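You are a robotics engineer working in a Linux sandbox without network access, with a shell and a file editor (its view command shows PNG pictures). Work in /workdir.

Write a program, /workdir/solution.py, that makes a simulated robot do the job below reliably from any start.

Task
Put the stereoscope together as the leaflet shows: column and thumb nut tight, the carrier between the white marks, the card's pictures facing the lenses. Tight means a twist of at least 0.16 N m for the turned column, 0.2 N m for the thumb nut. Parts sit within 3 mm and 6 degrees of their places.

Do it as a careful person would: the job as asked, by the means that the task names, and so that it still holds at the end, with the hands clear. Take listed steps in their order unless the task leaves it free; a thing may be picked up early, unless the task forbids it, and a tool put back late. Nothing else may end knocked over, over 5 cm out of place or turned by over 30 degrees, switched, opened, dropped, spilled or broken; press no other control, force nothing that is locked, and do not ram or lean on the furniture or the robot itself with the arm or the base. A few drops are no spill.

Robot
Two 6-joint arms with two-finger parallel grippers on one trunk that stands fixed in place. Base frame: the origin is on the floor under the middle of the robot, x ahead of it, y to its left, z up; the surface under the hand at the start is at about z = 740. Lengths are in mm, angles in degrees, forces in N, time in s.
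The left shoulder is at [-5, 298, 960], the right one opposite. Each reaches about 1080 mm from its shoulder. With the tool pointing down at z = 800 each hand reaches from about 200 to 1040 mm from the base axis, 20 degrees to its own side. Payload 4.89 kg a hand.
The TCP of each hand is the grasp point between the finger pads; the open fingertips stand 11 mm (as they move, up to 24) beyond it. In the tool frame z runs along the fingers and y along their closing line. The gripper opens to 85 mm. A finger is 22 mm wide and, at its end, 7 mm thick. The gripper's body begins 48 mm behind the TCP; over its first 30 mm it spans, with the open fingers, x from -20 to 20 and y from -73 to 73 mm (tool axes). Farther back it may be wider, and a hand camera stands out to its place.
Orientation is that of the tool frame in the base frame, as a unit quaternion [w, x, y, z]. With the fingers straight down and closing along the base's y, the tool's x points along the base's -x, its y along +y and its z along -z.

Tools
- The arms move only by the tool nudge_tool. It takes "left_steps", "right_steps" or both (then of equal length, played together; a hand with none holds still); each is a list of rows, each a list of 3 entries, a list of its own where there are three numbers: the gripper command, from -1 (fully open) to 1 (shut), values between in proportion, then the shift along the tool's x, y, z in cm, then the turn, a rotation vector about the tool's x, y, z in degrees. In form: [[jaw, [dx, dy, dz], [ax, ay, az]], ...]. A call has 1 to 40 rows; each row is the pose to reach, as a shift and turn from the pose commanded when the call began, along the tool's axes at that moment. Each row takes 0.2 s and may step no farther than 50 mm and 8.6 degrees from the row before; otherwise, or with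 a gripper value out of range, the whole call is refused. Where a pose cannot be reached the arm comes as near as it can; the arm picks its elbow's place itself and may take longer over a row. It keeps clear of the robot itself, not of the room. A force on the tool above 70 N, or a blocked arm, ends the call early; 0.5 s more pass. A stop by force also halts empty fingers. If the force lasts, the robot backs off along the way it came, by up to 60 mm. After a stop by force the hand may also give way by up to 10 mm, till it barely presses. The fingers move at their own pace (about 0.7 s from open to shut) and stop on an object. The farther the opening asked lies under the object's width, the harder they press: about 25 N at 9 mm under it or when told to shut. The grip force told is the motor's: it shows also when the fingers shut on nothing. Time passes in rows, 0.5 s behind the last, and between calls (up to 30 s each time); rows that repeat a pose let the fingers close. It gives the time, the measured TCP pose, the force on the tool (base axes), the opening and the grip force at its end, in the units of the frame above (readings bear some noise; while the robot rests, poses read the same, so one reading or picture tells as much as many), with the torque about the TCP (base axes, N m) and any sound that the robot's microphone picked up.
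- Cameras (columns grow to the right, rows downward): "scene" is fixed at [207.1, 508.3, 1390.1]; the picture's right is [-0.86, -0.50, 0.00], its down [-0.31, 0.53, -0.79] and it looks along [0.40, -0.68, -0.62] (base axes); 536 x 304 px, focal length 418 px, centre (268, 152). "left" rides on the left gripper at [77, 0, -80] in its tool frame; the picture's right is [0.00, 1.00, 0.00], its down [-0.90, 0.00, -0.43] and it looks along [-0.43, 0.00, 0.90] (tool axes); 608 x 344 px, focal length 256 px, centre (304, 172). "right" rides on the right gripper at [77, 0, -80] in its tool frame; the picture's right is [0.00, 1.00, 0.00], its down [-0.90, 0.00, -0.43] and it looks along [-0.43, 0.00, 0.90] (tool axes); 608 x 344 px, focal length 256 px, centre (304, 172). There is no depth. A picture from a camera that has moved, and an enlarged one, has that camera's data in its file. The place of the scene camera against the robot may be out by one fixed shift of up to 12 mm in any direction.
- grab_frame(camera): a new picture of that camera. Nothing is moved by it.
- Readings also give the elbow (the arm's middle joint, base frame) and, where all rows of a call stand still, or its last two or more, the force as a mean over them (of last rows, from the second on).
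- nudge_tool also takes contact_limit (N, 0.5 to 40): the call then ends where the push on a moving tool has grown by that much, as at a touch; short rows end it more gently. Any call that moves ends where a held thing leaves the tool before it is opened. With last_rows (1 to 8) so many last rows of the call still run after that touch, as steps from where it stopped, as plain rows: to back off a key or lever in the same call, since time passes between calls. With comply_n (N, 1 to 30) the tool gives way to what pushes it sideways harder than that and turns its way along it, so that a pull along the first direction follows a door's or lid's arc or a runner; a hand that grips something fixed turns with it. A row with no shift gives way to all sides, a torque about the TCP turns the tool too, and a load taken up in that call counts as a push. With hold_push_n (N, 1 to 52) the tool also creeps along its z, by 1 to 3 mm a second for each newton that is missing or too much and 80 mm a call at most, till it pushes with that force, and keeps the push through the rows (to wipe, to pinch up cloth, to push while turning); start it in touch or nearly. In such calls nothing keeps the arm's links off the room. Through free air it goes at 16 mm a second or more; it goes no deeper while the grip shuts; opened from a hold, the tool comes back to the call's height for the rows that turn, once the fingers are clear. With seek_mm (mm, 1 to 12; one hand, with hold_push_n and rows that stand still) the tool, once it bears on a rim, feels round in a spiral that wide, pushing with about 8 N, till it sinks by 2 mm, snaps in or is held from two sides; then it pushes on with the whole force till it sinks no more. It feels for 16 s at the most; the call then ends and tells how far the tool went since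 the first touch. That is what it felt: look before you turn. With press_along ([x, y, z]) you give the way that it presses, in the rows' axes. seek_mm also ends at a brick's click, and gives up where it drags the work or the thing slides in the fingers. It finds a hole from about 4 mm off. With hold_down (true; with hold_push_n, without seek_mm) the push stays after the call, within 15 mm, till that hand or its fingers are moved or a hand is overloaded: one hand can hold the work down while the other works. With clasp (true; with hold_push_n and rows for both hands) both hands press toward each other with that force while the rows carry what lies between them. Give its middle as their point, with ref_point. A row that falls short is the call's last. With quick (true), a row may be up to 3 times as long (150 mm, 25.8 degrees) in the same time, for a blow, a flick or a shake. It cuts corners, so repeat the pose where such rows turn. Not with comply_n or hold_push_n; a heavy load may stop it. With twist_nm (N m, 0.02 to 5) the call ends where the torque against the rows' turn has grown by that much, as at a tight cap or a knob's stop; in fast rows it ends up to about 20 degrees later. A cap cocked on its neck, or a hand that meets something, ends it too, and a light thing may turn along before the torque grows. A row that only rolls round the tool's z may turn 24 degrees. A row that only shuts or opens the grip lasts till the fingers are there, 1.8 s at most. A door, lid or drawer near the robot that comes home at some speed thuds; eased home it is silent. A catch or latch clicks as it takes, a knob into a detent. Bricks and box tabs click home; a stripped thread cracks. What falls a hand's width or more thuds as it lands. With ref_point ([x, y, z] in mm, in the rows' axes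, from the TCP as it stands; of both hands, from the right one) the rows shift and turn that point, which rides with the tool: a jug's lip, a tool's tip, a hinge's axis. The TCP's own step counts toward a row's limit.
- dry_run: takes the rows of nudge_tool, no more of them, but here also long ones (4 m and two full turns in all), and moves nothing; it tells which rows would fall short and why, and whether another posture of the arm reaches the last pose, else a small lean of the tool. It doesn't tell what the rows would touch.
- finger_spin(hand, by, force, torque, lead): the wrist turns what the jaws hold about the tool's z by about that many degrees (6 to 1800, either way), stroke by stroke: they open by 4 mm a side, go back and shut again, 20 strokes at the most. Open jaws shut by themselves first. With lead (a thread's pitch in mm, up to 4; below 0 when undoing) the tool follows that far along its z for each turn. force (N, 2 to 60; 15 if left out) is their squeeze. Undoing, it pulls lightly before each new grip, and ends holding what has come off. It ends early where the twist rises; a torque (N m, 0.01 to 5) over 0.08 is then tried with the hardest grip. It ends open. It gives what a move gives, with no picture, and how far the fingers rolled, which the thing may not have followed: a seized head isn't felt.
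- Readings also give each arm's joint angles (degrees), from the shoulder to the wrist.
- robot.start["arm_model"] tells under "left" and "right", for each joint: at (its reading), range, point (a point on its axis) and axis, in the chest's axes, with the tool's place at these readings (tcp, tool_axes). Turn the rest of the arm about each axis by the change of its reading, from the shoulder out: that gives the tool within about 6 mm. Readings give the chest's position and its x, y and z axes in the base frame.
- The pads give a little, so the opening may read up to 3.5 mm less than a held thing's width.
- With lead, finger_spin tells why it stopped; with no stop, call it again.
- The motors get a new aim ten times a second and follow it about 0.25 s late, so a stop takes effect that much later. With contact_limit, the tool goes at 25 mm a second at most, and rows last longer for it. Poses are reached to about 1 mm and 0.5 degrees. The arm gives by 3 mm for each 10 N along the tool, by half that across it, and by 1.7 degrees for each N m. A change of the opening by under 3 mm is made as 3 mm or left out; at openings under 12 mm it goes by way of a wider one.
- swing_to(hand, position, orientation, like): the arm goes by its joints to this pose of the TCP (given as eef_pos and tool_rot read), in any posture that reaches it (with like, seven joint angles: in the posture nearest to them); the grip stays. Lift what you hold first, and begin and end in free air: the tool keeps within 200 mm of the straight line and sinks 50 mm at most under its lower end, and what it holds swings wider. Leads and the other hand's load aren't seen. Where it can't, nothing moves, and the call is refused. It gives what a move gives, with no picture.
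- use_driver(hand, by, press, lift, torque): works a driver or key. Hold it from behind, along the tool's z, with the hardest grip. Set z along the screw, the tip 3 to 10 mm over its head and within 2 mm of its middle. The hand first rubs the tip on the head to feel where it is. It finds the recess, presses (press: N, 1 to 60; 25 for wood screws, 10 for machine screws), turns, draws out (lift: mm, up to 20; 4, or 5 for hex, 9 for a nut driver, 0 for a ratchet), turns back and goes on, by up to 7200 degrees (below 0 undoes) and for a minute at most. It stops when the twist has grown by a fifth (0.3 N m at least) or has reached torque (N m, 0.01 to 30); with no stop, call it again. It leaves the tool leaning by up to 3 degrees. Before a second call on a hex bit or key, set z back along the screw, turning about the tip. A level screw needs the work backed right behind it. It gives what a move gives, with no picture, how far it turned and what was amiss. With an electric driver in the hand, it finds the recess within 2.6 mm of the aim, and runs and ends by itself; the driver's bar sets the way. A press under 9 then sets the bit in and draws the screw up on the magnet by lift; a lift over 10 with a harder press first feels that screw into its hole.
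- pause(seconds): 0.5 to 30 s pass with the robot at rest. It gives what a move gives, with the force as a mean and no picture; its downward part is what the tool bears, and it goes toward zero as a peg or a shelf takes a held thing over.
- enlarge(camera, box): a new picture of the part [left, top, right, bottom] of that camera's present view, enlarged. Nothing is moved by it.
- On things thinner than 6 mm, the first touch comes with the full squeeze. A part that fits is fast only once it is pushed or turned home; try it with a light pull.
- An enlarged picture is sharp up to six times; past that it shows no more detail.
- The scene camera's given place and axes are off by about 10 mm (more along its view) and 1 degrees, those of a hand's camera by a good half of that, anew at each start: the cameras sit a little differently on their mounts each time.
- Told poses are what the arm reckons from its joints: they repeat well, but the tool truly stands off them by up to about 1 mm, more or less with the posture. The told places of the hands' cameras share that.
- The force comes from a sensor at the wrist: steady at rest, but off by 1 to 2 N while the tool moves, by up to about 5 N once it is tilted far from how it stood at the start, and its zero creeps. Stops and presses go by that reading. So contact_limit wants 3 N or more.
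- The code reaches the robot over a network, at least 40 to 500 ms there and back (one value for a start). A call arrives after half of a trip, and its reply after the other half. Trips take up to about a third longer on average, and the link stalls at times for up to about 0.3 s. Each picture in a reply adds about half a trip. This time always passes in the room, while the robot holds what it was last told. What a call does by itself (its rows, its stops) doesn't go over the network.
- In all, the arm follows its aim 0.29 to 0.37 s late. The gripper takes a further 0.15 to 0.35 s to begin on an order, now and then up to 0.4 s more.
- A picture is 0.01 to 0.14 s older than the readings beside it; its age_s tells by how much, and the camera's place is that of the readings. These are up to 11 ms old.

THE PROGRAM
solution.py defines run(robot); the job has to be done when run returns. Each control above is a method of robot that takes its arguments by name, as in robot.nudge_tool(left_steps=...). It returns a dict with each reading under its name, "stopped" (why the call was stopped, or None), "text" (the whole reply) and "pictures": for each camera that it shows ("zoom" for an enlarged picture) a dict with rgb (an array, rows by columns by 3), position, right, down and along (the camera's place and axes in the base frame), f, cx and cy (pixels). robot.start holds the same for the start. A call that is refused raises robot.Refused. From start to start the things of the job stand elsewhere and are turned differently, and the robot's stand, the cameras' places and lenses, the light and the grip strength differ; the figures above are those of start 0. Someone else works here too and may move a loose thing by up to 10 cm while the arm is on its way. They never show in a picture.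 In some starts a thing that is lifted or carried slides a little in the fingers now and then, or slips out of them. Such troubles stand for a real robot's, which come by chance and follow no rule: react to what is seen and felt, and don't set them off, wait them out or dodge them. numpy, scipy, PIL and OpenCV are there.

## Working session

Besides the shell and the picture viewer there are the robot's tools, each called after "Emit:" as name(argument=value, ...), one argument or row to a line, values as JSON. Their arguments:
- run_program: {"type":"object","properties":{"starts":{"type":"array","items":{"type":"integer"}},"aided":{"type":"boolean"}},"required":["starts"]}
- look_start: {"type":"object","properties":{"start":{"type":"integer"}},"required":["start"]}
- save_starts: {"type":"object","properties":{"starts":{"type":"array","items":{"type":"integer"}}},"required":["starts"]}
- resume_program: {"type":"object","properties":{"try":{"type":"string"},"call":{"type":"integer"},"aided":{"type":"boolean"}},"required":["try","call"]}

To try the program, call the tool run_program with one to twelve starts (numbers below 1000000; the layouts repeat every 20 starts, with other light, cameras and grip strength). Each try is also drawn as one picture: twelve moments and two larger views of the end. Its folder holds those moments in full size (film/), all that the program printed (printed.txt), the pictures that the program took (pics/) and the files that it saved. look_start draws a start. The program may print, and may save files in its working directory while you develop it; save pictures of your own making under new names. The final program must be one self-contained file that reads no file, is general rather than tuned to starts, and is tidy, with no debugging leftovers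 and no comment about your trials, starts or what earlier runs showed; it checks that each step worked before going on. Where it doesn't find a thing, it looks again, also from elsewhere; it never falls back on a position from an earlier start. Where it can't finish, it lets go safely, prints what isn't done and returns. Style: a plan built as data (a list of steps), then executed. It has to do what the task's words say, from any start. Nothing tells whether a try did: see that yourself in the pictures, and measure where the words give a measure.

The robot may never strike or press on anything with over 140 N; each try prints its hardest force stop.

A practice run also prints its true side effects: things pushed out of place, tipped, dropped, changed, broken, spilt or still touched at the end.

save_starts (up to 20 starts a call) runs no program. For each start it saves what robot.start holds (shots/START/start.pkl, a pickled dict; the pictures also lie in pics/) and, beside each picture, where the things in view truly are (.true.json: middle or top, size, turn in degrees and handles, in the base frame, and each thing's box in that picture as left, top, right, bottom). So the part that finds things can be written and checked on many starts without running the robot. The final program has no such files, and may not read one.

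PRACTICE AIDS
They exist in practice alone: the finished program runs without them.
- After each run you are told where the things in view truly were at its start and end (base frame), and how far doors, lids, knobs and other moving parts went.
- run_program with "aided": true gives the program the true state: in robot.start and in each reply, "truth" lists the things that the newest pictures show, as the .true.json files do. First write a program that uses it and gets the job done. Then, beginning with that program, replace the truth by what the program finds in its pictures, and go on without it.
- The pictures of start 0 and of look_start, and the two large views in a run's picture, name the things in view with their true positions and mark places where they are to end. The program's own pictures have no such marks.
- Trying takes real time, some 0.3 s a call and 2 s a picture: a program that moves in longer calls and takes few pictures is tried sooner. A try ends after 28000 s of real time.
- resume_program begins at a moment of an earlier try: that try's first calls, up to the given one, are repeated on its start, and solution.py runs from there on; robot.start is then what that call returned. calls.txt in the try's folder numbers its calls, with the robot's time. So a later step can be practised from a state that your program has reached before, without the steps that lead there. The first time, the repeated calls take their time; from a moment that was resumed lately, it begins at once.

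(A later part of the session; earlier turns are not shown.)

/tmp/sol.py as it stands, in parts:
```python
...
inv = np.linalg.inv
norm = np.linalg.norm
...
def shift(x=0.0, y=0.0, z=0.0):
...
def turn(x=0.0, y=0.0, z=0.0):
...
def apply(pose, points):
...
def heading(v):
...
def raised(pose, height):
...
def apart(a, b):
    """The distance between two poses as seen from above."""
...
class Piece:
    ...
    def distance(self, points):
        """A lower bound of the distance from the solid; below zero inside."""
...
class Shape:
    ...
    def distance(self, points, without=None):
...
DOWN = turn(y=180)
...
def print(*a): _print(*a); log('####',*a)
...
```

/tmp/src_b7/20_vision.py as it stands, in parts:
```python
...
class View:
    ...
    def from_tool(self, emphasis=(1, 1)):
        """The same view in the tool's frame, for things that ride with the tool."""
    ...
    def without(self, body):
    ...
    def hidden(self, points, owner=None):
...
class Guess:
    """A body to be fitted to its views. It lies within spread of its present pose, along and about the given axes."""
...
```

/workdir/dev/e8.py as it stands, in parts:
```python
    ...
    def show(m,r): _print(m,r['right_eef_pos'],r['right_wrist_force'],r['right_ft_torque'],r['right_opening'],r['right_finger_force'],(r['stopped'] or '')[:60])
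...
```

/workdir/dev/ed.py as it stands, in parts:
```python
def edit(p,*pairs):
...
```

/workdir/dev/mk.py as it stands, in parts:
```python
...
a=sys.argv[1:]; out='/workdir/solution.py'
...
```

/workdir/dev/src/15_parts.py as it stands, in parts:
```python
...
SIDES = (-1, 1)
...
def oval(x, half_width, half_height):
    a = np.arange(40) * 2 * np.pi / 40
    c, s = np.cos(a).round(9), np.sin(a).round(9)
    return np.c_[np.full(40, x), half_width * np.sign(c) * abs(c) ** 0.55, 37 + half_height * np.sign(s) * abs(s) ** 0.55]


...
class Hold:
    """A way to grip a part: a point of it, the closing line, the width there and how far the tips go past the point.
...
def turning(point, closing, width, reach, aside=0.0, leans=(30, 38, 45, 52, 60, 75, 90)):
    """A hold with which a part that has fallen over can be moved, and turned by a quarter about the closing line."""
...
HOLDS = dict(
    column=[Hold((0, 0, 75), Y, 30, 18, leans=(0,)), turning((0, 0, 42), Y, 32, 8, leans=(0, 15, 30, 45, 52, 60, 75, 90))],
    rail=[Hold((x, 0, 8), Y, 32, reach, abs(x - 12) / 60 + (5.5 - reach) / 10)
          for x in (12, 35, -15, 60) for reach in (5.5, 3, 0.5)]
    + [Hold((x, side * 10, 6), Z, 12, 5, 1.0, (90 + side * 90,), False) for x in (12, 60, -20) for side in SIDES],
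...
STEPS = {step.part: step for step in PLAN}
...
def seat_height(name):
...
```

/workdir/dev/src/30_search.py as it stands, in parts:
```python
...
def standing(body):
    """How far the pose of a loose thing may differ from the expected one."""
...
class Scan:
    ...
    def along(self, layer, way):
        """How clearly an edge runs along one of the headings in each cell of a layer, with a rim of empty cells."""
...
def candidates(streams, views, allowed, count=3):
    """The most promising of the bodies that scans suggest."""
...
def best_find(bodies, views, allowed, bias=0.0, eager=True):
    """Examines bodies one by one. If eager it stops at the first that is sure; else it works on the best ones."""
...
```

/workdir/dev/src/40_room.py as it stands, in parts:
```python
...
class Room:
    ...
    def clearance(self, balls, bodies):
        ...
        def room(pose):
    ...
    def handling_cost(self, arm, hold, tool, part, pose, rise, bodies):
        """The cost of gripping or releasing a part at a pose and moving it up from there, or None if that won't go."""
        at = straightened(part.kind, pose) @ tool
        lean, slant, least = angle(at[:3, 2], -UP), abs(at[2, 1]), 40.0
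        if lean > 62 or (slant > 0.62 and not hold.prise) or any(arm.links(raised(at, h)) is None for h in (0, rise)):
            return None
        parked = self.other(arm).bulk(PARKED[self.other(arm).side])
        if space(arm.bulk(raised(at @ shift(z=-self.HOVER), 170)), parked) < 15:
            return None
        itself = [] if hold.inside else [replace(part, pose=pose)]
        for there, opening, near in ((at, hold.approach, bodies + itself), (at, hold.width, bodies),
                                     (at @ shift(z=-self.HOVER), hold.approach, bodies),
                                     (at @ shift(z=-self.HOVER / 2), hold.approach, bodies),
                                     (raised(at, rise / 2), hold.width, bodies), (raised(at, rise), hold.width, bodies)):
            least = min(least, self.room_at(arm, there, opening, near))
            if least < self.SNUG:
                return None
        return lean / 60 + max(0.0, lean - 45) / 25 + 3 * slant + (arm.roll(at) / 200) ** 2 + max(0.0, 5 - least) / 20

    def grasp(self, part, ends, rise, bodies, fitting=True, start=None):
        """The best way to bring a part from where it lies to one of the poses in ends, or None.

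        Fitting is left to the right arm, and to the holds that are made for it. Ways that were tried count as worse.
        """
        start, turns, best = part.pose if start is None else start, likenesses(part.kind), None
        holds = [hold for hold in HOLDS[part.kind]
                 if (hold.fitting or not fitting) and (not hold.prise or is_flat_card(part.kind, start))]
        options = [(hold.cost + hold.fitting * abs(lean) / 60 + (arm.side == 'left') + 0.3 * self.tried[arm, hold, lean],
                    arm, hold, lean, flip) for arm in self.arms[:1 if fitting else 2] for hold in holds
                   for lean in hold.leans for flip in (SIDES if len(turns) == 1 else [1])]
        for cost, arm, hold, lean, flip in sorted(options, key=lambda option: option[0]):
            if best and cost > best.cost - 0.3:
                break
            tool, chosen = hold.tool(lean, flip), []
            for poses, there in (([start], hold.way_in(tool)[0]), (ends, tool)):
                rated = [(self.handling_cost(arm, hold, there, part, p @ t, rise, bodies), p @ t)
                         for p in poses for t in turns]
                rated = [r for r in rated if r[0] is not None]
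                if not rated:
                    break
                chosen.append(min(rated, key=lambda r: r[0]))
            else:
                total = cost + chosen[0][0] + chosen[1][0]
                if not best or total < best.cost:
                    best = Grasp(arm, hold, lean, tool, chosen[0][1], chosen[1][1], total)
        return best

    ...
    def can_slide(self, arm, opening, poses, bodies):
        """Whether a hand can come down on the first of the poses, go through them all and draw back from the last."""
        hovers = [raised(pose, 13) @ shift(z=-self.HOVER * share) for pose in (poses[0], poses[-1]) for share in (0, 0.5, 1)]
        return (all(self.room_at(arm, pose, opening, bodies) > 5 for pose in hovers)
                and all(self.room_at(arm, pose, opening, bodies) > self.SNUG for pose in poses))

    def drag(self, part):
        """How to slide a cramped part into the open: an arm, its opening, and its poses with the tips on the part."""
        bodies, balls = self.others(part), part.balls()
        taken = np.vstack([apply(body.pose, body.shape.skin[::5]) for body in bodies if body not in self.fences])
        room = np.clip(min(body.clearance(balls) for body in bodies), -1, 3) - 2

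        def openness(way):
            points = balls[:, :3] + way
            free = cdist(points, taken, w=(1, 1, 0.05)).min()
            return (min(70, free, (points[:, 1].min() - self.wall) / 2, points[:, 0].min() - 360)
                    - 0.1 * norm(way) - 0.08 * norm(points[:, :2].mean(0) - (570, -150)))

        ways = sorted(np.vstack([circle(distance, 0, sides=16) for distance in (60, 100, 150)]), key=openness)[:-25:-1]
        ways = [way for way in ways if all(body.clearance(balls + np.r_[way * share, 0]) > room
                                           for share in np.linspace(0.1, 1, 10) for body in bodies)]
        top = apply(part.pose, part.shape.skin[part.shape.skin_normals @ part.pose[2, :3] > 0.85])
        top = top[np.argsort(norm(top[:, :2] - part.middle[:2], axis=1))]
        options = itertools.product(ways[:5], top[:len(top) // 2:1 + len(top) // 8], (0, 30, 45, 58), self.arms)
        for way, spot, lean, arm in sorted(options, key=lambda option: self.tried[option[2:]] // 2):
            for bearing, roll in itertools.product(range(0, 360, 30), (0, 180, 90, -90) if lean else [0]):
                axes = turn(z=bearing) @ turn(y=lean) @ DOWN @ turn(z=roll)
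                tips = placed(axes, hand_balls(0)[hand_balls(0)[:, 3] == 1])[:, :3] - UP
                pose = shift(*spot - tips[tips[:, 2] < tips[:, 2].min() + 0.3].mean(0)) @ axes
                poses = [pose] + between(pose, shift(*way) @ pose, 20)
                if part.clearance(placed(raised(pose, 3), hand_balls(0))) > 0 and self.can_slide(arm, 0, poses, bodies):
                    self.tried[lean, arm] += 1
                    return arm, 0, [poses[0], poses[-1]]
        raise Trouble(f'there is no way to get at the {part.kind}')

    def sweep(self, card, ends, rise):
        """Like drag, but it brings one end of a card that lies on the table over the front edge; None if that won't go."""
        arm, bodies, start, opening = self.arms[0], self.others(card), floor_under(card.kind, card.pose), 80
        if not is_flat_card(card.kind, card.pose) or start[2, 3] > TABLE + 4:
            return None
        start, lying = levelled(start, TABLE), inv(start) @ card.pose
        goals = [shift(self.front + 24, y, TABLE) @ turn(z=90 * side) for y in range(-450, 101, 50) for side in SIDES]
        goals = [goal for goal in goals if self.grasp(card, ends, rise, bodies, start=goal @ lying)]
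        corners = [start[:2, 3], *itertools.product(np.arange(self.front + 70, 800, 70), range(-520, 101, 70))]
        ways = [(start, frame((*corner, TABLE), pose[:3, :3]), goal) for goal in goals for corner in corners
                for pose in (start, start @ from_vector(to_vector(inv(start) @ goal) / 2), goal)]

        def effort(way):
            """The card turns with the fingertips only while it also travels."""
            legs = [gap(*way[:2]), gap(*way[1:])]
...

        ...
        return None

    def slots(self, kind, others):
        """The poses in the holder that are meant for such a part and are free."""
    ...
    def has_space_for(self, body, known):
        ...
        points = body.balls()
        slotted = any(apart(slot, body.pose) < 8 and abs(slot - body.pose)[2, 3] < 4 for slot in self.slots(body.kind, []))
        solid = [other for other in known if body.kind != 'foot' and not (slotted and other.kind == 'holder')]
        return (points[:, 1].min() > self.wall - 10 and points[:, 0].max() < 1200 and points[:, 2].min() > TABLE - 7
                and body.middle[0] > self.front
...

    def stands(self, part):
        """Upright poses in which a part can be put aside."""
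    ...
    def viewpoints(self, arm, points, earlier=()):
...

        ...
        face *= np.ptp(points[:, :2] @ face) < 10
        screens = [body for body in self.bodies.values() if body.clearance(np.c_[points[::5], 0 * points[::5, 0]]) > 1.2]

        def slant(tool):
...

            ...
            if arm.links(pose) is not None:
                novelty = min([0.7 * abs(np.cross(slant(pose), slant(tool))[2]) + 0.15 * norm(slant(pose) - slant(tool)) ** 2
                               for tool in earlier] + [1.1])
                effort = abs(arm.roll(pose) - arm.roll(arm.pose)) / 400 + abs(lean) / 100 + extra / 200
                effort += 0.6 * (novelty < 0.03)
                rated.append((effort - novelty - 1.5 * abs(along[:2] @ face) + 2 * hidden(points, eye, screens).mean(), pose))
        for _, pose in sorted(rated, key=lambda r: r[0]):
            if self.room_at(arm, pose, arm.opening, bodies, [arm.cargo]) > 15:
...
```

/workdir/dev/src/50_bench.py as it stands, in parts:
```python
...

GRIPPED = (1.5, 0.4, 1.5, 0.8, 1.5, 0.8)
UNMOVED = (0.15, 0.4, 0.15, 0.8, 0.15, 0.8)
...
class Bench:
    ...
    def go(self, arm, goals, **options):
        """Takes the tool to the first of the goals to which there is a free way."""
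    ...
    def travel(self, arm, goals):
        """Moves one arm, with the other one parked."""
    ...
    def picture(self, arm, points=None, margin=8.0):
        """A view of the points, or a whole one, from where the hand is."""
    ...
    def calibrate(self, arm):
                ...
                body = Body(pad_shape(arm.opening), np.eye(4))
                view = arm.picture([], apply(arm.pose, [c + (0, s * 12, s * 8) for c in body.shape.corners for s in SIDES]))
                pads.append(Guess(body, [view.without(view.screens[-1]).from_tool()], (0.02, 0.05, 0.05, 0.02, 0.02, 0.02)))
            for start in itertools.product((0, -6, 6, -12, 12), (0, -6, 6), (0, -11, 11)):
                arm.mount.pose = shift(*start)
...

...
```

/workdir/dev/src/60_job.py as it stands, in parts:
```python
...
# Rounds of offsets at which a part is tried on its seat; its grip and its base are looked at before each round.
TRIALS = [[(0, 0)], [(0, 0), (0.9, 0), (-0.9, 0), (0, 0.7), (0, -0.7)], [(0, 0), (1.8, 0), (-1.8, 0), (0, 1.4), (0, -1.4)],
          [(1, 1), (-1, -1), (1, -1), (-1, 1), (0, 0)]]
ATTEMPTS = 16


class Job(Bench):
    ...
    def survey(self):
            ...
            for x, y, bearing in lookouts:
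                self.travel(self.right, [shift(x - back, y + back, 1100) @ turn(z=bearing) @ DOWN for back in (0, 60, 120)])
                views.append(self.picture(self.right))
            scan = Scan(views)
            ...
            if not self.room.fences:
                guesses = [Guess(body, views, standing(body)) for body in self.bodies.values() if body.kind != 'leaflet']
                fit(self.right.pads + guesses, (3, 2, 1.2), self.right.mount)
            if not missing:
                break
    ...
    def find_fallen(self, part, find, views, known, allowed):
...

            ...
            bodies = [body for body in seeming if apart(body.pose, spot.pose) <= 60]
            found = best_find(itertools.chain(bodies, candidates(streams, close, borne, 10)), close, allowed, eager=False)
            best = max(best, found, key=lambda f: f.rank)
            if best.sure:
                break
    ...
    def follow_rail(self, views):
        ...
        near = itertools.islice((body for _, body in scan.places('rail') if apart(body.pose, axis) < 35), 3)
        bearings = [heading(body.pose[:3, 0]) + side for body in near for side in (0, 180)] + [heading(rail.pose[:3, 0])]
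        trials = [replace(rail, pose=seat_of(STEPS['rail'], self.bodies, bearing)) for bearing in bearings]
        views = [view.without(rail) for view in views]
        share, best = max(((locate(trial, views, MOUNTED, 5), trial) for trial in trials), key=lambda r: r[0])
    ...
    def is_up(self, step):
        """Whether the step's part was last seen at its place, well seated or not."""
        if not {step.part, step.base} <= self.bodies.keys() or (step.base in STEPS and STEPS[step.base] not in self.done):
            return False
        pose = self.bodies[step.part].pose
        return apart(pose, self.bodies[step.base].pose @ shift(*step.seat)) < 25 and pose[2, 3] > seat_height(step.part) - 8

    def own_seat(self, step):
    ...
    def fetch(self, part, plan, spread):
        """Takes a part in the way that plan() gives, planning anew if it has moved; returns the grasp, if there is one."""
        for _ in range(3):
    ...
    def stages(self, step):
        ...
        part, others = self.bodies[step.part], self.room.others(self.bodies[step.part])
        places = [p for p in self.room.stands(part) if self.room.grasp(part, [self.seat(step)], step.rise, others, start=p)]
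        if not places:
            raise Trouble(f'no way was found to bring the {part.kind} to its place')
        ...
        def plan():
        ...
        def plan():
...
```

```bash
cd /workdir; cat dev/src/30_search.py; cat dev/harness.py; cat dev/ed.py; cat dev/sum.sh; awk 'length>120{print FILENAME": "FNR": "length}' dev/src/*.py
```

```text
# ----------------------------------------------------------------------------------------------------------------
# Searching the table for a shape
# ----------------------------------------------------------------------------------------------------------------

STANDING = (5, 5, 0.6, 0.15, 0.15, 5)
LEANING = (5, 5, 0.8, 2, 2, 5)
MOUNTED = (5, 5, 1.0, 0.5, 0.5, 5)
FREE = (5, 5, 5, 4, 4, 5)


@functools.cache
def rests(kind):
    """The poses in which a part can rest on the floor of its frame, over the origin; the upright one is first."""
    shape = SHAPES[kind]
    planes, poses = ConvexHull(shape.corners).equations, []
    for down in [-UP] + [np.array(way, float) for way in FALLS.get(kind, ())]:
        heights = -(planes[:, :3] @ shape.middle + planes[:, 3])
        normal = planes[np.argmax(planes[:, :3] @ down / heights), :3] if down[2] >= 0 else down
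        pose = frame(axes=Rotation.align_vectors([-UP], [normal])[0].as_matrix())
        poses.append(shift(*-apply(pose, shape.middle)[:2], -apply(pose, shape.corners)[:, 2].min()) @ pose)
    return poses


@functools.cache
def postures(kind):
    """A part's rests, followed by the poses that it takes when it is propped up at one side or another."""
    corners, poses = SHAPES[kind].corners, list(rests(kind))
    for rest, way in itertools.product(rests(kind), np.array([X, Y, np.negative(X), np.negative(Y)])):
        step = min(17.0, 22 / np.ptp(apply(rest, corners) @ way) / DEGREE)
        for tilt in np.arange(step, min(36.0, 4.5 * step), step):
            pose = turn(*np.cross(way, UP) * tilt) @ rest
            poses.append(raised(pose, -apply(pose, corners)[:, 2].min()))
    return poses


@functools.cache
def floors(kind):
    """Where the floor lies in a part's frame, for each way in which it can rest."""
    return np.array([likeness @ inv(rest) for rest in rests(kind) for likeness in likenesses(kind)])


def floor_under(kind, pose):
    """The most level of the floors on which a part could rest at a pose."""
    return pose @ floors(kind)[np.argmax(floors(kind)[:, :3, 2] @ pose[2, :3])]


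def is_askew(kind, pose):
    return angle(floor_under(kind, pose)[:3, 2], UP) > 6


@functools.cache
def levels(kind):
    """The heights at which a part usually stands: on the table, in the holder and at its place."""
    return np.array([TABLE] + [TABLE + slot[2] for slot in SLOTS.get(kind, ())]
                    + [seat_height(name) for name in STEPS if name.split()[0] == kind])


def straightened(kind, pose):
    """A part's pose, made a resting one on a usual level as far as it differs only a little from that."""
    if is_askew(kind, pose):
        return pose
    floor = floor_under(kind, pose)
    height = max(floor[2, 3], TABLE)
    level = levels(kind)[np.argmin(abs(levels(kind) - height))]
    return levelled(floor, level if abs(level - height) < 3.2 else height) @ inv(floor) @ pose


def standing(body):
    """How far the pose of a loose thing may differ from the expected one."""
    if is_askew(body.kind, body.pose):
        return FREE
    return LEANING if body.kind in SLOTS or body.pose[2, 2] < 0.99 else STANDING


@functools.cache
def stencil(kind, posture):
    """Points on the level edges that a resting part shows from above, and the headings of the edges there."""
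    pose, rows = postures(kind)[posture], []
    for eye in circle(190, 400, sides=8):
        at, along, _, contour = SHAPES[kind].outline(apply(inv(pose), eye))
        at, along = apply(pose, at), along @ pose[:3, :3].T
        weight = np.where(contour, 1, 0.3) * (1 - along[:, 2] ** 2) ** 2 * (at[:, 2] < Scan.LAYER * (Scan.LAYERS - 1))
        rows.append(np.c_[at, np.arctan2(along[:, 1], along[:, 0]) / DEGREE, weight])
    rows = np.vstack(rows)
    rows = rows[np.lexsort((rows[:, 1], rows[:, 0], rows[:, 2].round()))]
    shares = np.cumsum(rows[:, 4]) / rows[:, 4].sum()
    return rows[np.searchsorted(shares, (np.arange(130) + 0.5) / 130), :4]


class Scan:
    """The level edges in the space over a stretch of the table, gathered from views; known bodies are left out."""
    CELL, LAYER, LAYERS, HEADINGS, RIM = 3.0, 4.0, 31, 8, 80

    def __init__(self, views, low=(270, -740), high=(1130, 330), floor=TABLE, known=()):
        self.low, self.floor = np.array(low, float), floor
        self.size = tuple(np.ceil((high - self.low) / self.CELL).astype(int).tolist())
        self.edges = np.zeros((self.LAYERS, self.size[1], self.size[0]), np.complex64)
        seen, self.maps = np.full(self.edges.shape, 0.15, np.float32), {}
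        for view in views:
            image = np.dstack([cv2.GaussianBlur(view.tones, (0, 0), 0.9), view.worth(known)])
            lens = np.array([[view.f, 0, view.centre[0]], [0, view.f, view.centre[1]], [0, 0, 1]])
            for layer in range(self.LAYERS):
                plane = inv(view.pose) @ shift(*self.low, floor + layer * self.LAYER)
                warp = lens @ (plane[:3, [0, 1, 3]] * (self.CELL, self.CELL, 1))
                flat = cv2.warpPerspective(image, warp, self.size, flags=cv2.INTER_LINEAR | cv2.WARP_INVERSE_MAP)
                dx, dy = (cv2.Sobel(flat, -1, *way, scale=0.25) for way in ((1, 0), (0, 1)))
                xx, yy, xy = (cv2.transform(a * b, np.float32([[1, 2, 2, 0]])) for a, b in ((dx, dx), (dy, dy), (dx, dy)))
                worth = cv2.erode(flat[..., 3].copy(), None)
                gain = worth / (xx + yy + (0.12 * (flat[..., 0] + 25)) ** 2)
                self.edges[layer].real += (yy - xx) * gain
                self.edges[layer].imag -= 2 * xy * gain
                seen[layer] += worth
        self.edges /= seen

    def along(self, layer, way):
        """How clearly an edge runs along one of the headings in each cell of a layer, with a rim of empty cells."""
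        if (layer, way) not in self.maps:
            response = (self.edges[layer] * np.exp(-2j * np.pi * way / self.HEADINGS)).real
            self.maps[layer, way] = np.pad(np.rint(100 * response).astype(np.int8), self.RIM)
        return self.maps[layer, way]

    def wall(self):
        """The y of the wall on the right, from the long edge at its foot; None if there is no such edge."""
        xs, ys = (self.low[i] + self.CELL * np.arange(self.size[i]) for i in (0, 1))
        clearness = self.edges[0].real[:, (xs > 380) & (xs < 900)].mean(1) * (ys < -480)
        return ys[clearness.argmax()] if clearness.max() > 0.2 else None

    def front(self):
        """The x of the table's front edge; None if there is no such edge."""
        clearness = -self.edges[0].real.mean(0)
        return self.low[0] + self.CELL * clearness.argmax() if clearness.max() > 0.35 else None

    def places(self, kind, posture=0):
        """A resting part where it matches the edges, as (score, body), the best first."""
        points, rest = stencil(kind, posture), postures(kind)[posture]
        span = 60 if kind == 'leaflet' else 360 / (TURNS.get(kind, 1) if abs(rest[2, 2]) > 0.999 else 1)
        count = 1 if span < 45 else int(np.ceil(span * DEGREE * min(140, SHAPES[kind].radius) / 5))
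        best, yaws = np.full(self.size[::-1], -1, np.int16), np.zeros(self.size[::-1])
        for yaw in (np.arange(count) / count - 0.5) * span:
            cells = np.rint(apply(turn(z=yaw), points[:, :3]) / (self.CELL, self.CELL, self.LAYER)).astype(int)
            ways = np.rint((points[:, 3] + yaw) * self.HEADINGS / 180).astype(int) % self.HEADINGS
            score = np.zeros_like(best)
            for (x, y, layer), way in zip((cells + (self.RIM, self.RIM, 0)).tolist(), ways.tolist()):
                score += self.along(layer, way)[y:y + self.size[1], x:x + self.size[0]]
            yaws[score > best] = yaw
            np.maximum(best, score, out=best)
        rows, columns = np.nonzero((best == ndimage.maximum_filter(best, 9)) & (best > 0))
        for i in np.argsort(-best[rows, columns])[:300]:
            cell = rows[i], columns[i]
            place = shift(*(self.low + self.CELL * np.array(cell[::-1])), self.floor) @ turn(z=yaws[cell])
            yield best[cell] / (100 * len(points)), Body(SHAPES[kind], place @ rest, kind)


def turned(body, *way):
    """The body, turned about its own middle by a rotation vector."""
    return replace(body, pose=body.pose @ shift(*body.shape.middle) @ turn(*way) @ shift(*-body.shape.middle))


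def is_flat_card(kind, pose):
    return kind == 'card' and abs(pose[2, 2]) < 0.6


def read_card(card, views, earlier):
    """A flat card, the way round that its pictures show. If they lie down, it has turned least since an earlier pose."""
    ways = [turned(card, *way) for way in np.vstack([np.zeros(3), 180 * np.eye(3)])]
    shown = max((way for way in ways if way.pose[2, 0] < 0), key=lambda way: facing(way, views))
    if facing(shown, views) > 0:
        return shown
    return max((way for way in ways if way.pose[2, 0] > 0), key=lambda way: way.pose[:3, 1] @ earlier[:3, 1])


def overlap(a, b):
    """Whether two bodies take up the same space, rather than just touch."""
    if norm(a.middle - b.middle) > a.shape.radius + b.shape.radius:
        return False
    return norm(a.middle - b.middle) < 8 or any(
        np.mean(x.shape.distance(apply(inv(x.pose) @ y.pose, y.shape.sparse)) < -0.5) > 0.08 for x, y in ((a, b), (b, a)))


@dataclass
class Find:
    """A body as fitted to views, and how well its edges and its colours agree with them."""
    body: Body
    edges: float = 0.0
    colours: float = 0.0

    @property
    def rating(self):
        return self.edges + self.colours

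    @property
    def rank(self):
        """Of two finds that agree about as well, one that stands upright is the more likely."""
        return self.likely, self.edges + 0.35 * self.colours + 0.06 * (self.likely and self.body.pose[2, 2] > 0.995)

    @property
    def likely(self):
        return (self.edges > 0.42 and self.colours > 0.3) or (self.edges > 0.68 and self.colours > 0.1)

    @property
    def sure(self):
        return self.edges > 0.54 and self.colours > 0.42


def examine(body, views, spread, reach=5.0, bias=0.1):
    """Fits a copy of the body to the views; if its two ends differ, it is turned round where that wins by the bias."""
    views, finds = [view.without(body) for view in views], []
    mistakable = body.kind in ('rail', 'hood', 'nut') or (body.kind == 'lens' and body.pose[2, 2] < 0.5)
    over = (180, 0, 0) if body.kind in ('nut', 'lens') else (0, 0, 180)
    for trial in [replace(body)] + ([turned(body, *over)] if mistakable else []):
        finds.append(Find(trial, locate(trial, views, spread, reach), colour_share(trial, views)))
    find = finds[-1] if finds[-1].rating > finds[0].rating + bias else finds[0]
    if body.kind == 'card' and not is_flat_card(body.kind, body.pose) and facing(find.body, views) < -3 * bias:
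        find.body = turned(find.body, *over)
    return find


def candidates(streams, views, allowed, count=3):
    """The most promising of the bodies that scans suggest."""
    places = heapq.merge(*streams, key=lambda place: -place[0])
    places = list(itertools.islice((place for place in places if allowed(place[1])), 7 * count))
    places = [place for place in places if place[0] > places[0][0] - 0.15]
    yield from (body for _, body in sorted(places, key=lambda p: -p[0] - 0.4 * colour_share(p[1], views))[:count])


def best_find(bodies, views, allowed, bias=0.0, eager=True):
    """Examines bodies one by one. If eager it stops at the first that is sure; else it works on the best ones."""
    finds = []
    for body in filter(allowed, bodies):
        find = examine(body, views, standing(body), 15 if body.kind == 'leaflet' else 5, bias)
        finds += [find] if allowed(find.body) else []
        if eager and finds and finds[-1].sure:
            break
    for find in [] if eager else sorted(finds, key=lambda f: -f.rating)[:3]:
        while not any(other.sure for other in finds):
            tilts = [turned(find.body, *way) for way in np.vstack([np.zeros(3), circle(4, 0, sides=4)])]
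            better = max((examine(body, views, FREE, 5, 0.1) for body in tilts), key=lambda f: f.rating)
            if better.rating < find.rating + 0.02 or not allowed(better.body):
                break
            finds.append(find := better)
    return max(finds, key=lambda f: f.rank, default=Find(None))


# ---- development harness ----
import pickle, time, os
from PIL import Image
np.set_printoptions(precision=2,suppress=True,linewidth=170)
_print=print; LOGF=open('log.txt','w')
def log(*a): _print(*a,file=LOGF,flush=True)
def print(*a): _print(*a); log('####',*a)
def overlay(view,bodies,label=''):
    im=(255*(view.rgb/255.)**0.7).astype(np.uint8)
    for b in bodies:
        t=Trace(view,b,1.0)
        if not t.count: continue
        m,tr=t.match(np.zeros(t.count),max(.5,1/t.scale))
        for p,w in zip(t.pixels,tr/t.weight):
            cv2.circle(im,tuple(int(round(v*16)) for v in p),12,(0,255,0) if w>.4 else (255,0,255),-1,cv2.LINE_AA,4)
    im=im[::-1,::-1].copy(); cv2.putText(im,label,(3,14),0,0.5,(255,255,0),1)
    return im
COUNT=[0,0]; QUIET=[0]
def _save(view,body,share):
    COUNT[0]+=1; Image.fromarray(overlay(view,[body],f'{COUNT[0]} c{COUNT[1]} {body.kind} {share:.2f}')).save(f'fit{COUNT[0]:03d}.jpg',quality=88); return f'#{COUNT[0]}'
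TRUTH=[[]]
TNAME={'foot':'iron foot','rail':'slide rail','hood':'eye hood','board':'lens board','lens':'framed lens','fin':'dividing fin','carrier':'card carrier','card':'stereo card','column':'turned column','nut':'thumb nut','holder':'slotted holder','leaflet':'leaflet'}
def _true(b):
    ts=[t for t in TRUTH[0] if t['name']==TNAME[b.kind]]
    return min(ts,key=lambda t:norm(b.middle-t['centre'])) if ts else None
def _at(b):
    t=_true(b); return f'at={b.pose[:3,3].round(1)} yaw={heading(b.pose[:3,0]):.1f} tilt={angle(b.pose[:3,2],UP):.1f}'+(f" ERR={(b.middle-t['centre']).round(1)} T{t['yaw']:.0f}/{t['tilt']}" if t else '')
def _inhand(arm):
    b=replace(arm.load.body,pose=arm.pose@arm.load.grip); t=_true(b)
    return f" TRUE-in-tool={apply(inv(arm.pose),t['centre']).round(1)} est={apply(arm.load.grip,b.shape.middle).round(1)} T{t['yaw']:.0f}/{t['tilt']} est{heading(b.pose[:3,0]):.0f}/{angle(b.pose[:3,2],UP):.0f}" if t else ''
_confirm=confirm
def confirm(body,views,spread,reach=6.0):
    old=body.pose
    try: _confirm(body,views,spread,reach)
    finally:
        a,b=edge_share(body,views),edge_share(body,views[-1:]); log(f'  confirm{_save(views[-1],body,b)} {body.kind} n={len(views)} {a:.2f} last={b:.2f} d={to_vector(inv(old)@body.pose).round(1)} {_at(body)}')
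_examine=examine
def examine(body,views,*a,**k):
    f=_examine(body,views,*a,**k)
    log(f'  examine{_save(views[-1].without(body),f.body,f.edges) if len(views)<6 else ""} {body.kind} n={len(views)} e={f.edges:.2f} c={f.colours:.2f}{f" facing={facing(f.body,[v.without(body) for v in views]):.2f}" if body.kind=="card" else ""} d={to_vector(inv(body.pose)@f.body.pose).round(1)} {_at(f.body)}'); return f
_cg=Bench.check_grip
def _check_grip(self,arm,near):
    old=arm.load.seen
    try: return _cg(self,arm,near)
    finally:
        v=LAST[0].from_tool(); v.screens=v.screens[-1:]; b=replace(arm.load.body,pose=arm.load.seen); sh=edge_share(b,[v])
        log(f'  grip{_save(v,b,sh)} {b.kind} share={sh:.2f}/{arm.load.share:.2f} change={to_vector(inv(old)@arm.load.seen).round(1)} seen-grip={to_vector(inv(arm.load.grip)@arm.load.seen).round(1)}'+_inhand(arm))
Bench.check_grip=_check_grip
def _wrap(cls,name,show):
    f=getattr(cls,name); static=isinstance(cls.__dict__[name],staticmethod)
    def g(*a,**k):
        t=time.process_time(); r=f(*a,**k); log(f'  {name}:',show(r,*a),f'cpu={time.process_time()-t:.1f}' if time.process_time()-t>2 else ''); return r
    setattr(cls,name,staticmethod(g) if static else g)
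_wrap(Bench,'lower',lambda r,arm,seat,d:f'{r:.1f} {to_vector(inv(seat)@arm.pose@arm.load.grip).round(1)}')
_wrap(Bench,'feel',lambda r,s,arm,seat,*a:f'{r} {to_vector(inv(seat)@arm.pose@arm.load.grip).round(1)}')
_wrap(Bench,'take',lambda r,s,p,g,*a:f'{g.arm.side} {g.hold.point} reach {g.hold.reach} lean {angle(g.tool[:3,2],-UP):.0f} cost {g.cost:.2f} opening {g.arm.opening} share {g.arm.load.share:.2f}'+_inhand(g.arm))
_wrap(Bench,'calibrate',lambda r,s,a:f'{a.side} {to_vector(a.mount.pose)} {[round(edge_share(g.body,g.views),2) for g in a.pads]}')
_wrap(Job,'survey',lambda r,s:f'wall {s.room.wall} front {s.room.front} mount {to_vector(s.right.mount.pose)}')
_wrap(Job,'find_fallen',lambda r,s,p,*a:f'{p.kind} e={r.edges:.2f} c={r.colours:.2f} '+(_at(r.body) if r.body else ''))
_wrap(Job,'choose_bearing',lambda r,s:r)
_wrap(Job,'follow_rail',lambda r,s,v:_at(s.bodies['rail']))
_wrap(Job,'fits',lambda r,s,st,*a:f'{st.part} {r} {to_vector(inv(s.own_seat(st))@s.bodies[st.part].pose).round(1)}')
_wrap(Room,'drag',lambda r,s,p:f'{r[0].side} at {r[2][0][:3,3].round()} z {r[2][0][:3,2]} way {(r[2][1]-r[2][0])[:3,3]}')
_wrap(Room,'sweep',lambda r,s,*a:r and f'front {s.front} {[(*p[:2,3].round().tolist(),round(heading(p[:3,0]))) for p in r[2]]}')
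_wrap(Job,'stages',lambda r,*a:f'{len(r)} {[(round(heading(p[:3,1])),round(angle(p[:3,2],UP))) for p in r]}')
_wrap(Arm,'weigh',lambda r,*a:r)
_wrap(Room,'rolls',lambda r,*a:r)
_call=Link.call
def _logged(self,control,**k):
    r=_call(self,control,**k); COUNT[1]+=1; TRUTH[0]=r.get('truth') or TRUTH[0]
    if control not in('enlarge','grab_frame'):
        side='left' if 'left_steps' in k or k.get('hand')=='left' else 'right'
        opt={a:b for a,b in k.items() if not a.endswith('_steps') and a not in('ref_point','press_along')}
        extra=[l for l in r['text'].split('\n') if any(w in l.lower() for w in('sound','thud','click','crack','heard'))]
        log(f"    call{COUNT[1]} t={r['time_s']} {side[0]} {'' if control=='nudge_tool' else control} {opt} pos={r[side+'_eef_pos']} F={r[side+'_wrist_force']} T={r[side+'_ft_torque'][2]} o={r[side+'_opening']} {(r['stopped'] or '')[:90]} {extra or ''}")
    return r
Link.call=_logged
_picture=Arm.picture
def _lpic(self,*a,**k):
    v=LAST[0]=_picture(self,*a,**k); TCPS[COUNT[1]]=(self.side,v.tool,self.opening,v.mount.pose,v.mount.table); pickle.dump(TCPS,open('tcps.pkl','wb')); return v
LAST=[None]; TCPS={}; Arm.picture=_lpic
def snapshot(b,label):
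    st=dict(start=dict(arm_model=b.link.robot.start['arm_model']),bodies={k:(v.kind,v.pose) for k,v in b.bodies.items()},wall=b.room.wall,front=b.room.front,back=b.room.back,fences=[f.pose for f in b.room.fences],count=list(COUNT),done=[s.part for s in b.done],bearing=b.bearing,
        arms={a.side:dict(mount=a.mount.pose,table=a.mount.table,aim=a.aim,pads=bool(a.pads),load=a.load and dict(name=[k for k,v in b.bodies.items() if v is a.load.body][0],hold=HOLDS[a.load.body.kind].index(a.load.hold),rest=(a.load.origin,a.load.free,a.load.grip,a.load.seen,a.load.share))) for a in b.room.arms})
    pickle.dump(st,open(f'state_{COUNT[1]:03d}_{label.replace(" ","")}.pkl','wb'))
_perform=Job.perform
def _lperform(self,step):
    log('=====',step.part,'t',self.link.readings['time_s'],'call',COUNT[1]); snapshot(self,step.part)
    try: return _perform(self,step)
    except Trouble: snapshot(self,'trouble'); raise
Job.perform=_lperform
_inspect=Job.inspect
def _linspect(self):
    log('===== inspect t',self.link.readings['time_s'],'call',COUNT[1]); snapshot(self,'inspect'); _inspect(self)
Job.inspect=_linspect
def restore(robot,blob):
    st=pickle.loads(blob); pic=dict(rgb=np.full((344,608,3),100,np.uint8),right=[0,1,0],down=[.9026,0,.4306],along=[.4306,0,-.9026],f=255.5,cx=304,cy=172)
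    robot.start=dict(st['start'],**{k:v for k,v in robot.start.items() if k!='pictures'},pictures=dict(left=pic,right=pic))
    b=Job(robot); b.room.front=st.get('front',0.0); COUNT[:]=st['count']; b.room.wall,b.room.back,b.room.fences=st['wall'],st['back'],[Body(NEIGHBOURS,p) for p in st['fences']]
    b.bodies.update({k:Body(SHAPES[kind],pose,kind) for k,(kind,pose) in st['bodies'].items()}); b.done=[STEPS[k] for k in st['done']]; b.bearing=st['bearing']; b.surveyed=True
    for a in b.room.arms:
        s=st['arms'][a.side]; a.mount.pose,a.mount.table,a.aim=s['mount'],s['table'],s['aim']
        if s['pads']: a.pads=[Guess(Body(SHAPES['nut'],np.eye(4)),[],FREE)]
        if s['load']: p=b.bodies[s['load']['name']]; a.load=Load(p,HOLDS[p.kind][s['load']['hold']],*s['load']['rest'])
    return b
def edit(p,*pairs):
    p=p if p.startswith('/') else '/workdir/dev/src/'+p; s=open(p).read()
    for a,b in zip(pairs[::2],pairs[1::2]):
        assert a in s,(p,a); s=s.replace(a,b,1)
    open(p,'w').write(s)
#!/bin/bash
# short digest of a run's log
grep -v "^    call" $1/log.txt | grep ">>>>\|find_fallen\|lower\|feel\|fits.*False\|====\|####\|grip#\|stages\|drag\|bearing\|take:" | cut -c1-${W:-215} | sed 's/  */ /g; s/-0\. /0 /g; s/ 0\. / 0 /g'
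dev/src/15_parts.py: 18: 122
dev/src/15_parts.py: 118: 123
dev/src/30_search.py: 107: 122
dev/src/30_search.py: 164: 121
dev/src/30_search.py: 177: 122
dev/src/40_room.py: 136: 121
dev/src/40_room.py: 150: 121
dev/src/40_room.py: 189: 125
dev/src/40_room.py: 223: 123
dev/src/40_room.py: 257: 123
dev/src/40_room.py: 297: 121
dev/src/40_room.py: 309: 125
dev/src/40_room.py: 313: 126
dev/src/50_bench.py: 82: 124
dev/src/50_bench.py: 83: 124
dev/src/60_job.py: 12: 123
dev/src/60_job.py: 43: 124
dev/src/60_job.py: 53: 121
dev/src/60_job.py: 121: 122
dev/src/60_job.py: 136: 121
dev/src/60_job.py: 175: 122
dev/src/60_job.py: 178: 124
dev/src/60_job.py: 238: 123
dev/src/60_job.py: 252: 124
```

```bash
cd /workdir; cp -r dev/src /tmp/src_b8; cat > /tmp/t.py <<'EOF'
exec(open('/workdir/dev/ed.py').read())
edit('15_parts.py',
"""    return np.c_[np.full(40, x), half_width * np.sign(c) * abs(c) ** 0.55, 37 + half_height * np.sign(s) * abs(s) ** 0.55]
""","""    y, z = half_width * np.sign(c) * abs(c) ** 0.55, half_height * np.sign(s) * abs(s) ** 0.55
    return np.c_[np.full(40, x), y, 37 + z]
""",
"""    column=[Hold((0, 0, 75), Y, 30, 18, leans=(0,)), turning((0, 0, 42), Y, 32, 8, leans=(0, 15, 30, 45, 52, 60, 75, 90))],
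""","""    column=[Hold((0, 0, 75), Y, 30, 18, leans=(0,)),
            turning((0, 0, 42), Y, 32, 8, leans=(0, 15, 30, 45, 52, 60, 75, 90))],
""")
edit('30_search.py',
"""                xx, yy, xy = (cv2.transform(a * b, np.float32([[1, 2, 2, 0]])) for a, b in ((dx, dx), (dy, dy), (dx, dy)))
""","""                xx, yy, xy = (cv2.transform(term, np.float32([[1, 2, 2, 0]])) for term in (dx * dx, dy * dy, dx * dy))
""",
'''"""A flat card, the way round that its pictures show. If they lie down, it has turned least since an earlier pose."""''',
'''"""A flat card, the way round that its pictures show; if they lie down, the way nearest to an earlier pose."""''',
"""    return norm(a.middle - b.middle) < 8 or any(
        np.mean(x.shape.distance(apply(inv(x.pose) @ y.pose, y.shape.sparse)) < -0.5) > 0.08 for x, y in ((a, b), (b, a)))
""","""    distances = (x.shape.distance(apply(inv(x.pose) @ y.pose, y.shape.sparse)) for x, y in ((a, b), (b, a)))
    return norm(a.middle - b.middle) < 8 or any(np.mean(distance < -0.5) > 0.08 for distance in distances)
""")
edit('40_room.py',
"""        for there, opening, near in ((at, hold.approach, bodies + itself), (at, hold.width, bodies),
                                     (at @ shift(z=-self.HOVER), hold.approach, bodies),
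                                     (at @ shift(z=-self.HOVER / 2), hold.approach, bodies),
                                     (raised(at, rise / 2), hold.width, bodies), (raised(at, rise), hold.width, bodies)):
""","""        checks = [(at, hold.approach, bodies + itself), (at, hold.width, bodies)]
        checks += [(at @ shift(z=-self.HOVER * share), hold.approach, bodies) for share in (1, 0.5)]
        checks += [(raised(at, rise * share), hold.width, bodies) for share in (0.5, 1)]
        for there, opening, near in checks:
""",
"""        options = [(hold.cost + hold.fitting * abs(lean) / 60 + (arm.side == 'left') + 0.3 * self.tried[arm, hold, lean],
                    arm, hold, lean, flip) for arm in self.arms[:1 if fitting else 2] for hold in holds
                   for lean in hold.leans for flip in (SIDES if len(turns) == 1 else [1])]
""","""        options = [(hold.cost + hold.fitting * abs(lean) / 60 + (arm.side == 'left')
                    + 0.3 * self.tried[arm, hold, lean], arm, hold, lean, flip)
                   for arm in self.arms[:1 if fitting else 2] for hold in holds
                   for lean in hold.leans for flip in (SIDES if len(turns) == 1 else [1])]
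""",
"""        hovers = [raised(pose, 13) @ shift(z=-self.HOVER * share) for pose in (poses[0], poses[-1]) for share in (0, 0.5, 1)]
""","""        hovers = [raised(poses[end], 13) @ shift(z=-self.HOVER * share) for end in (0, -1) for share in (0, 0.5, 1)]
""",
"""        for way, spot, lean, arm in sorted(options, key=lambda option: self.tried[option[2:]] // 2):
""","""        options = sorted(options, key=lambda option: (self.tried[option[2:]] // 2, option[3].side == 'left'))
        for way, spot, lean, arm in options:
""",
'''"""Like drag, but it brings one end of a card that lies on the table over the front edge; None if that won't go."""''',
'''"""Like drag, but it brings one end of a flat card over the table's front edge; None if that won't go."""''',
"""        slotted = any(apart(slot, body.pose) < 8 and abs(slot - body.pose)[2, 3] < 4 for slot in self.slots(body.kind, []))
""","""        slotted = any(apart(slot, body.pose) < 8 and abs(slot - body.pose)[2, 3] < 4
                      for slot in self.slots(body.kind, []))
""",
"""        screens = [body for body in self.bodies.values() if body.clearance(np.c_[points[::5], 0 * points[::5, 0]]) > 1.2]
""","""        sought = np.c_[points, np.zeros(len(points))][::5]
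        screens = [body for body in self.bodies.values() if body.clearance(sought) > 1.2]
""",
"""                novelty = min([0.7 * abs(np.cross(slant(pose), slant(tool))[2]) + 0.15 * norm(slant(pose) - slant(tool)) ** 2
                               for tool in earlier] + [1.1])
""","""                pairs = [(slant(pose), slant(tool)) for tool in earlier]
                novelty = min([0.7 * abs(np.cross(a, b)[2]) + 0.15 * norm(a - b) ** 2 for a, b in pairs] + [1.1])
""",
"""                rated.append((effort - novelty - 1.5 * abs(along[:2] @ face) + 2 * hidden(points, eye, screens).mean(), pose))
""","""                merit = novelty + 1.5 * abs(along[:2] @ face) - 2 * hidden(points, eye, screens).mean()
                rated.append((effort - merit, pose))
""")
edit('50_bench.py',
"""                view = arm.picture([], apply(arm.pose, [c + (0, s * 12, s * 8) for c in body.shape.corners for s in SIDES]))
                pads.append(Guess(body, [view.without(view.screens[-1]).from_tool()], (0.02, 0.05, 0.05, 0.02, 0.02, 0.02)))
""","""                around = [corner + (0, side * 12, side * 8) for corner in body.shape.corners for side in SIDES]
                view = arm.picture([], apply(arm.pose, around))
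                pads.append(Guess(body, [view.without(view.screens[-1]).from_tool()], RIGID))
""",
"""GRIPPED = (""","""# How far a thing may be from its expected pose in the hand, along and about the hand's axes.
RIGID = (0.02, 0.05, 0.05, 0.02, 0.02, 0.02)
GRIPPED = (""")
edit('30_search.py',"STANDING = (5, 5","# How far a thing may be from its expected pose, along and about the base's axes.\nSTANDING = (5, 5")
edit('60_job.py',
"""TRIALS = [[(0, 0)], [(0, 0), (0.9, 0), (-0.9, 0), (0, 0.7), (0, -0.7)], [(0, 0), (1.8, 0), (-1.8, 0), (0, 1.4), (0, -1.4)],
          [(1, 1), (-1, -1), (1, -1), (-1, 1), (0, 0)]]
""","""TRIALS = [[(0, 0)],
          [(0, 0), (0.9, 0), (-0.9, 0), (0, 0.7), (0, -0.7)],
          [(0, 0), (1.8, 0), (-1.8, 0), (0, 1.4), (0, -1.4)],
          [(1, 1), (-1, -1), (1, -1), (-1, 1), (0, 0)]]
""",
"""                self.travel(self.right, [shift(x - back, y + back, 1100) @ turn(z=bearing) @ DOWN for back in (0, 60, 120)])
""","""                lookout = shift(x, y, 1100) @ turn(z=bearing) @ DOWN
                self.travel(self.right, [shift(-inward, inward) @ lookout for inward in (0, 60, 120)])
""",
"""                guesses = [Guess(body, views, standing(body)) for body in self.bodies.values() if body.kind != 'leaflet']
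""","""                guesses = [Guess(body, views, standing(body))
                           for body in self.bodies.values() if body.kind != 'leaflet']
""",
"""            found = best_find(itertools.chain(bodies, candidates(streams, close, borne, 10)), close, allowed, eager=False)
            best = max(best, found, key=lambda f: f.rank)
""","""            bodies += candidates(streams, close, borne, 10)
            best = max(best, best_find(bodies, close, allowed, eager=False), key=lambda f: f.rank)
""",
"""        bearings = [heading(body.pose[:3, 0]) + side for body in near for side in (0, 180)] + [heading(rail.pose[:3, 0])]
""","""        bearings = [heading(body.pose[:3, 0]) + side for body in near for side in (0, 180)]
        bearings.append(heading(rail.pose[:3, 0]))
""",
"""        if not {step.part, step.base} <= self.bodies.keys() or (step.base in STEPS and STEPS[step.base] not in self.done):
            return False
        pose = self.bodies[step.part].pose
        return apart(pose, self.bodies[step.base].pose @ shift(*step.seat)) < 25 and pose[2, 3] > seat_height(step.part) - 8
""","""        base_stands = step.base in self.bodies and (step.base not in STEPS or STEPS[step.base] in self.done)
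        if step.part not in self.bodies or not base_stands:
            return False
        pose, seat = self.bodies[step.part].pose, self.bodies[step.base].pose @ shift(*step.seat)
        return apart(pose, seat) < 25 and pose[2, 3] > seat_height(step.part) - 8
""",
'''"""Takes a part in the way that plan() gives, planning anew if it has moved; returns the grasp, if there is one."""''',
'''"""Takes a part in the way that plan() gives, planning anew if it has moved; returns the grasp, if any."""''',
"""        places = [p for p in self.room.stands(part) if self.room.grasp(part, [self.seat(step)], step.rise, others, start=p)]
""","""        seats = [self.seat(step)]
        places = [p for p in self.room.stands(part) if self.room.grasp(part, seats, step.rise, others, start=p)]
""")
EOF
python3 /tmp/t.py; printf '\n\n' >> dev/src/20_vision.py; awk 'length>120{print FILENAME": "FNR": "length}' dev/src/*.py; for f in dev/src/*.py; do echo "$f: $(tail -c 60 $f | od -c | tail -3 | tr -s ' ' | tr '\n' ' ' | tail -c 60)"; done; python3 dev/mk.py -o /tmp/final.py final; python3 -m pyflakes /tmp/final.py 2>&1 | head; python3 -m pycodestyle --max-line-length=120 /tmp/final.py 2>&1 | head
```

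```text
dev/src/10_geom.py: e ) ) \n r e t u r 0000060 n c o v e r e d \n \n \n 0000074 
dev/src/15_parts.py: c o l u m n ' ) e 0000060 l s e s e a t \n \n \n \n 0000074 
dev/src/20_vision.py: - 1 , 1 ) \n r e t 0000060 u r n v o t e s \n \n \n 0000074 
dev/src/25_hand.py:  y p e ( i n t ) 0000060 . t o l i s t ( ) \n \n \n 0000074 
dev/src/30_search.py: d e f a u l t = F 0000060 i n d ( N o n e ) ) \n \n 0000074 
dev/src/40_room.py: 0000040 y 0000060 i e l d p o s e \n \n \n 0000074 
dev/src/50_bench.py:  d o e s n o t g e 0000060 t t i g h t ' ) \n \n \n 0000074 
dev/src/60_job.py: 0 n a l l y : \n j 0000060 o b . f i n i s h ( ) \n 0000074 
python3.13: No module named pyflakes
python3.13: No module named pycodestyle
```

```bash
cd /workdir; python3 - <<'EOF'
import glob,re,ast,collections
fs=sorted(glob.glob('dev/src/[0-9]*.py'))
for f in fs:
    s=open(f).read().rstrip('\n')+('\n' if f==fs[-1] else '\n\n\n'); open(f,'w').write(s)
s=''.join(open(f).read() for f in fs)
t=ast.parse(s)
words=collections.Counter(re.findall(r'[A-Za-z_]\w*',s))
names=set()
for n in ast.walk(t):
    if isinstance(n,(ast.FunctionDef,ast.ClassDef)): names.add(n.name)
    if isinstance(n,ast.Name) and isinstance(n.ctx,ast.Store): names.add(n.id)
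    if isinstance(n,ast.Attribute) and isinstance(n.ctx,ast.Store): names.add(n.attr)
    if isinstance(n,ast.alias): names.add(n.asname or n.name)
    if isinstance(n,ast.arg): names.add(n.arg)
print('once:',[n for n in names if words[n]<2])
# unused locals
for fn in ast.walk(t):
    if isinstance(fn,ast.FunctionDef):
        st={n.id for n in ast.walk(fn) if isinstance(n,ast.Name) and isinstance(n.ctx,ast.Store)}|{a.arg for a in fn.args.args}
        ld={n.id for n in ast.walk(fn) if isinstance(n,ast.Name) and isinstance(n.ctx,ast.Load)}
        u=st-ld-{'_','self'}
        if u: print(fn.name,u)
attrs_ld={n.attr for n in ast.walk(t) if isinstance(n,ast.Attribute) and isinstance(n.ctx,ast.Load)}
print('attrs never read',{n.attr for n in ast.walk(t) if isinstance(n,ast.Attribute) and isinstance(n.ctx,ast.Store)}-attrs_ld)
print(len(s.split('\n')), re.findall(r'\n{4,}',s))
EOF
grep -n "field" dev/src/*.py | head -3
```

```text
once: ['field', 'imag', '__post_init__']
attrs never read {'imag'}
2291 []
dev/src/10_geom.py:8:from dataclasses import dataclass, field, replace
```

```bash
cd /workdir; sed -i 's/import dataclass, field, replace/import dataclass, replace/' dev/src/10_geom.py; (python3 dev/mk.py -o /tmp/sol.py; dev/fk.sh 3 16) 2>&1 | tail -30; python3 dev/mk.py
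```

```text
The stereoscope is put together.
FAKE END 3 placed 10 sim 675 calls 336 pics 112 cpu 92 []
The stereoscope is put together.
FAKE END 16 placed 10 sim 739 calls 368 pics 122 cpu 102 []
```

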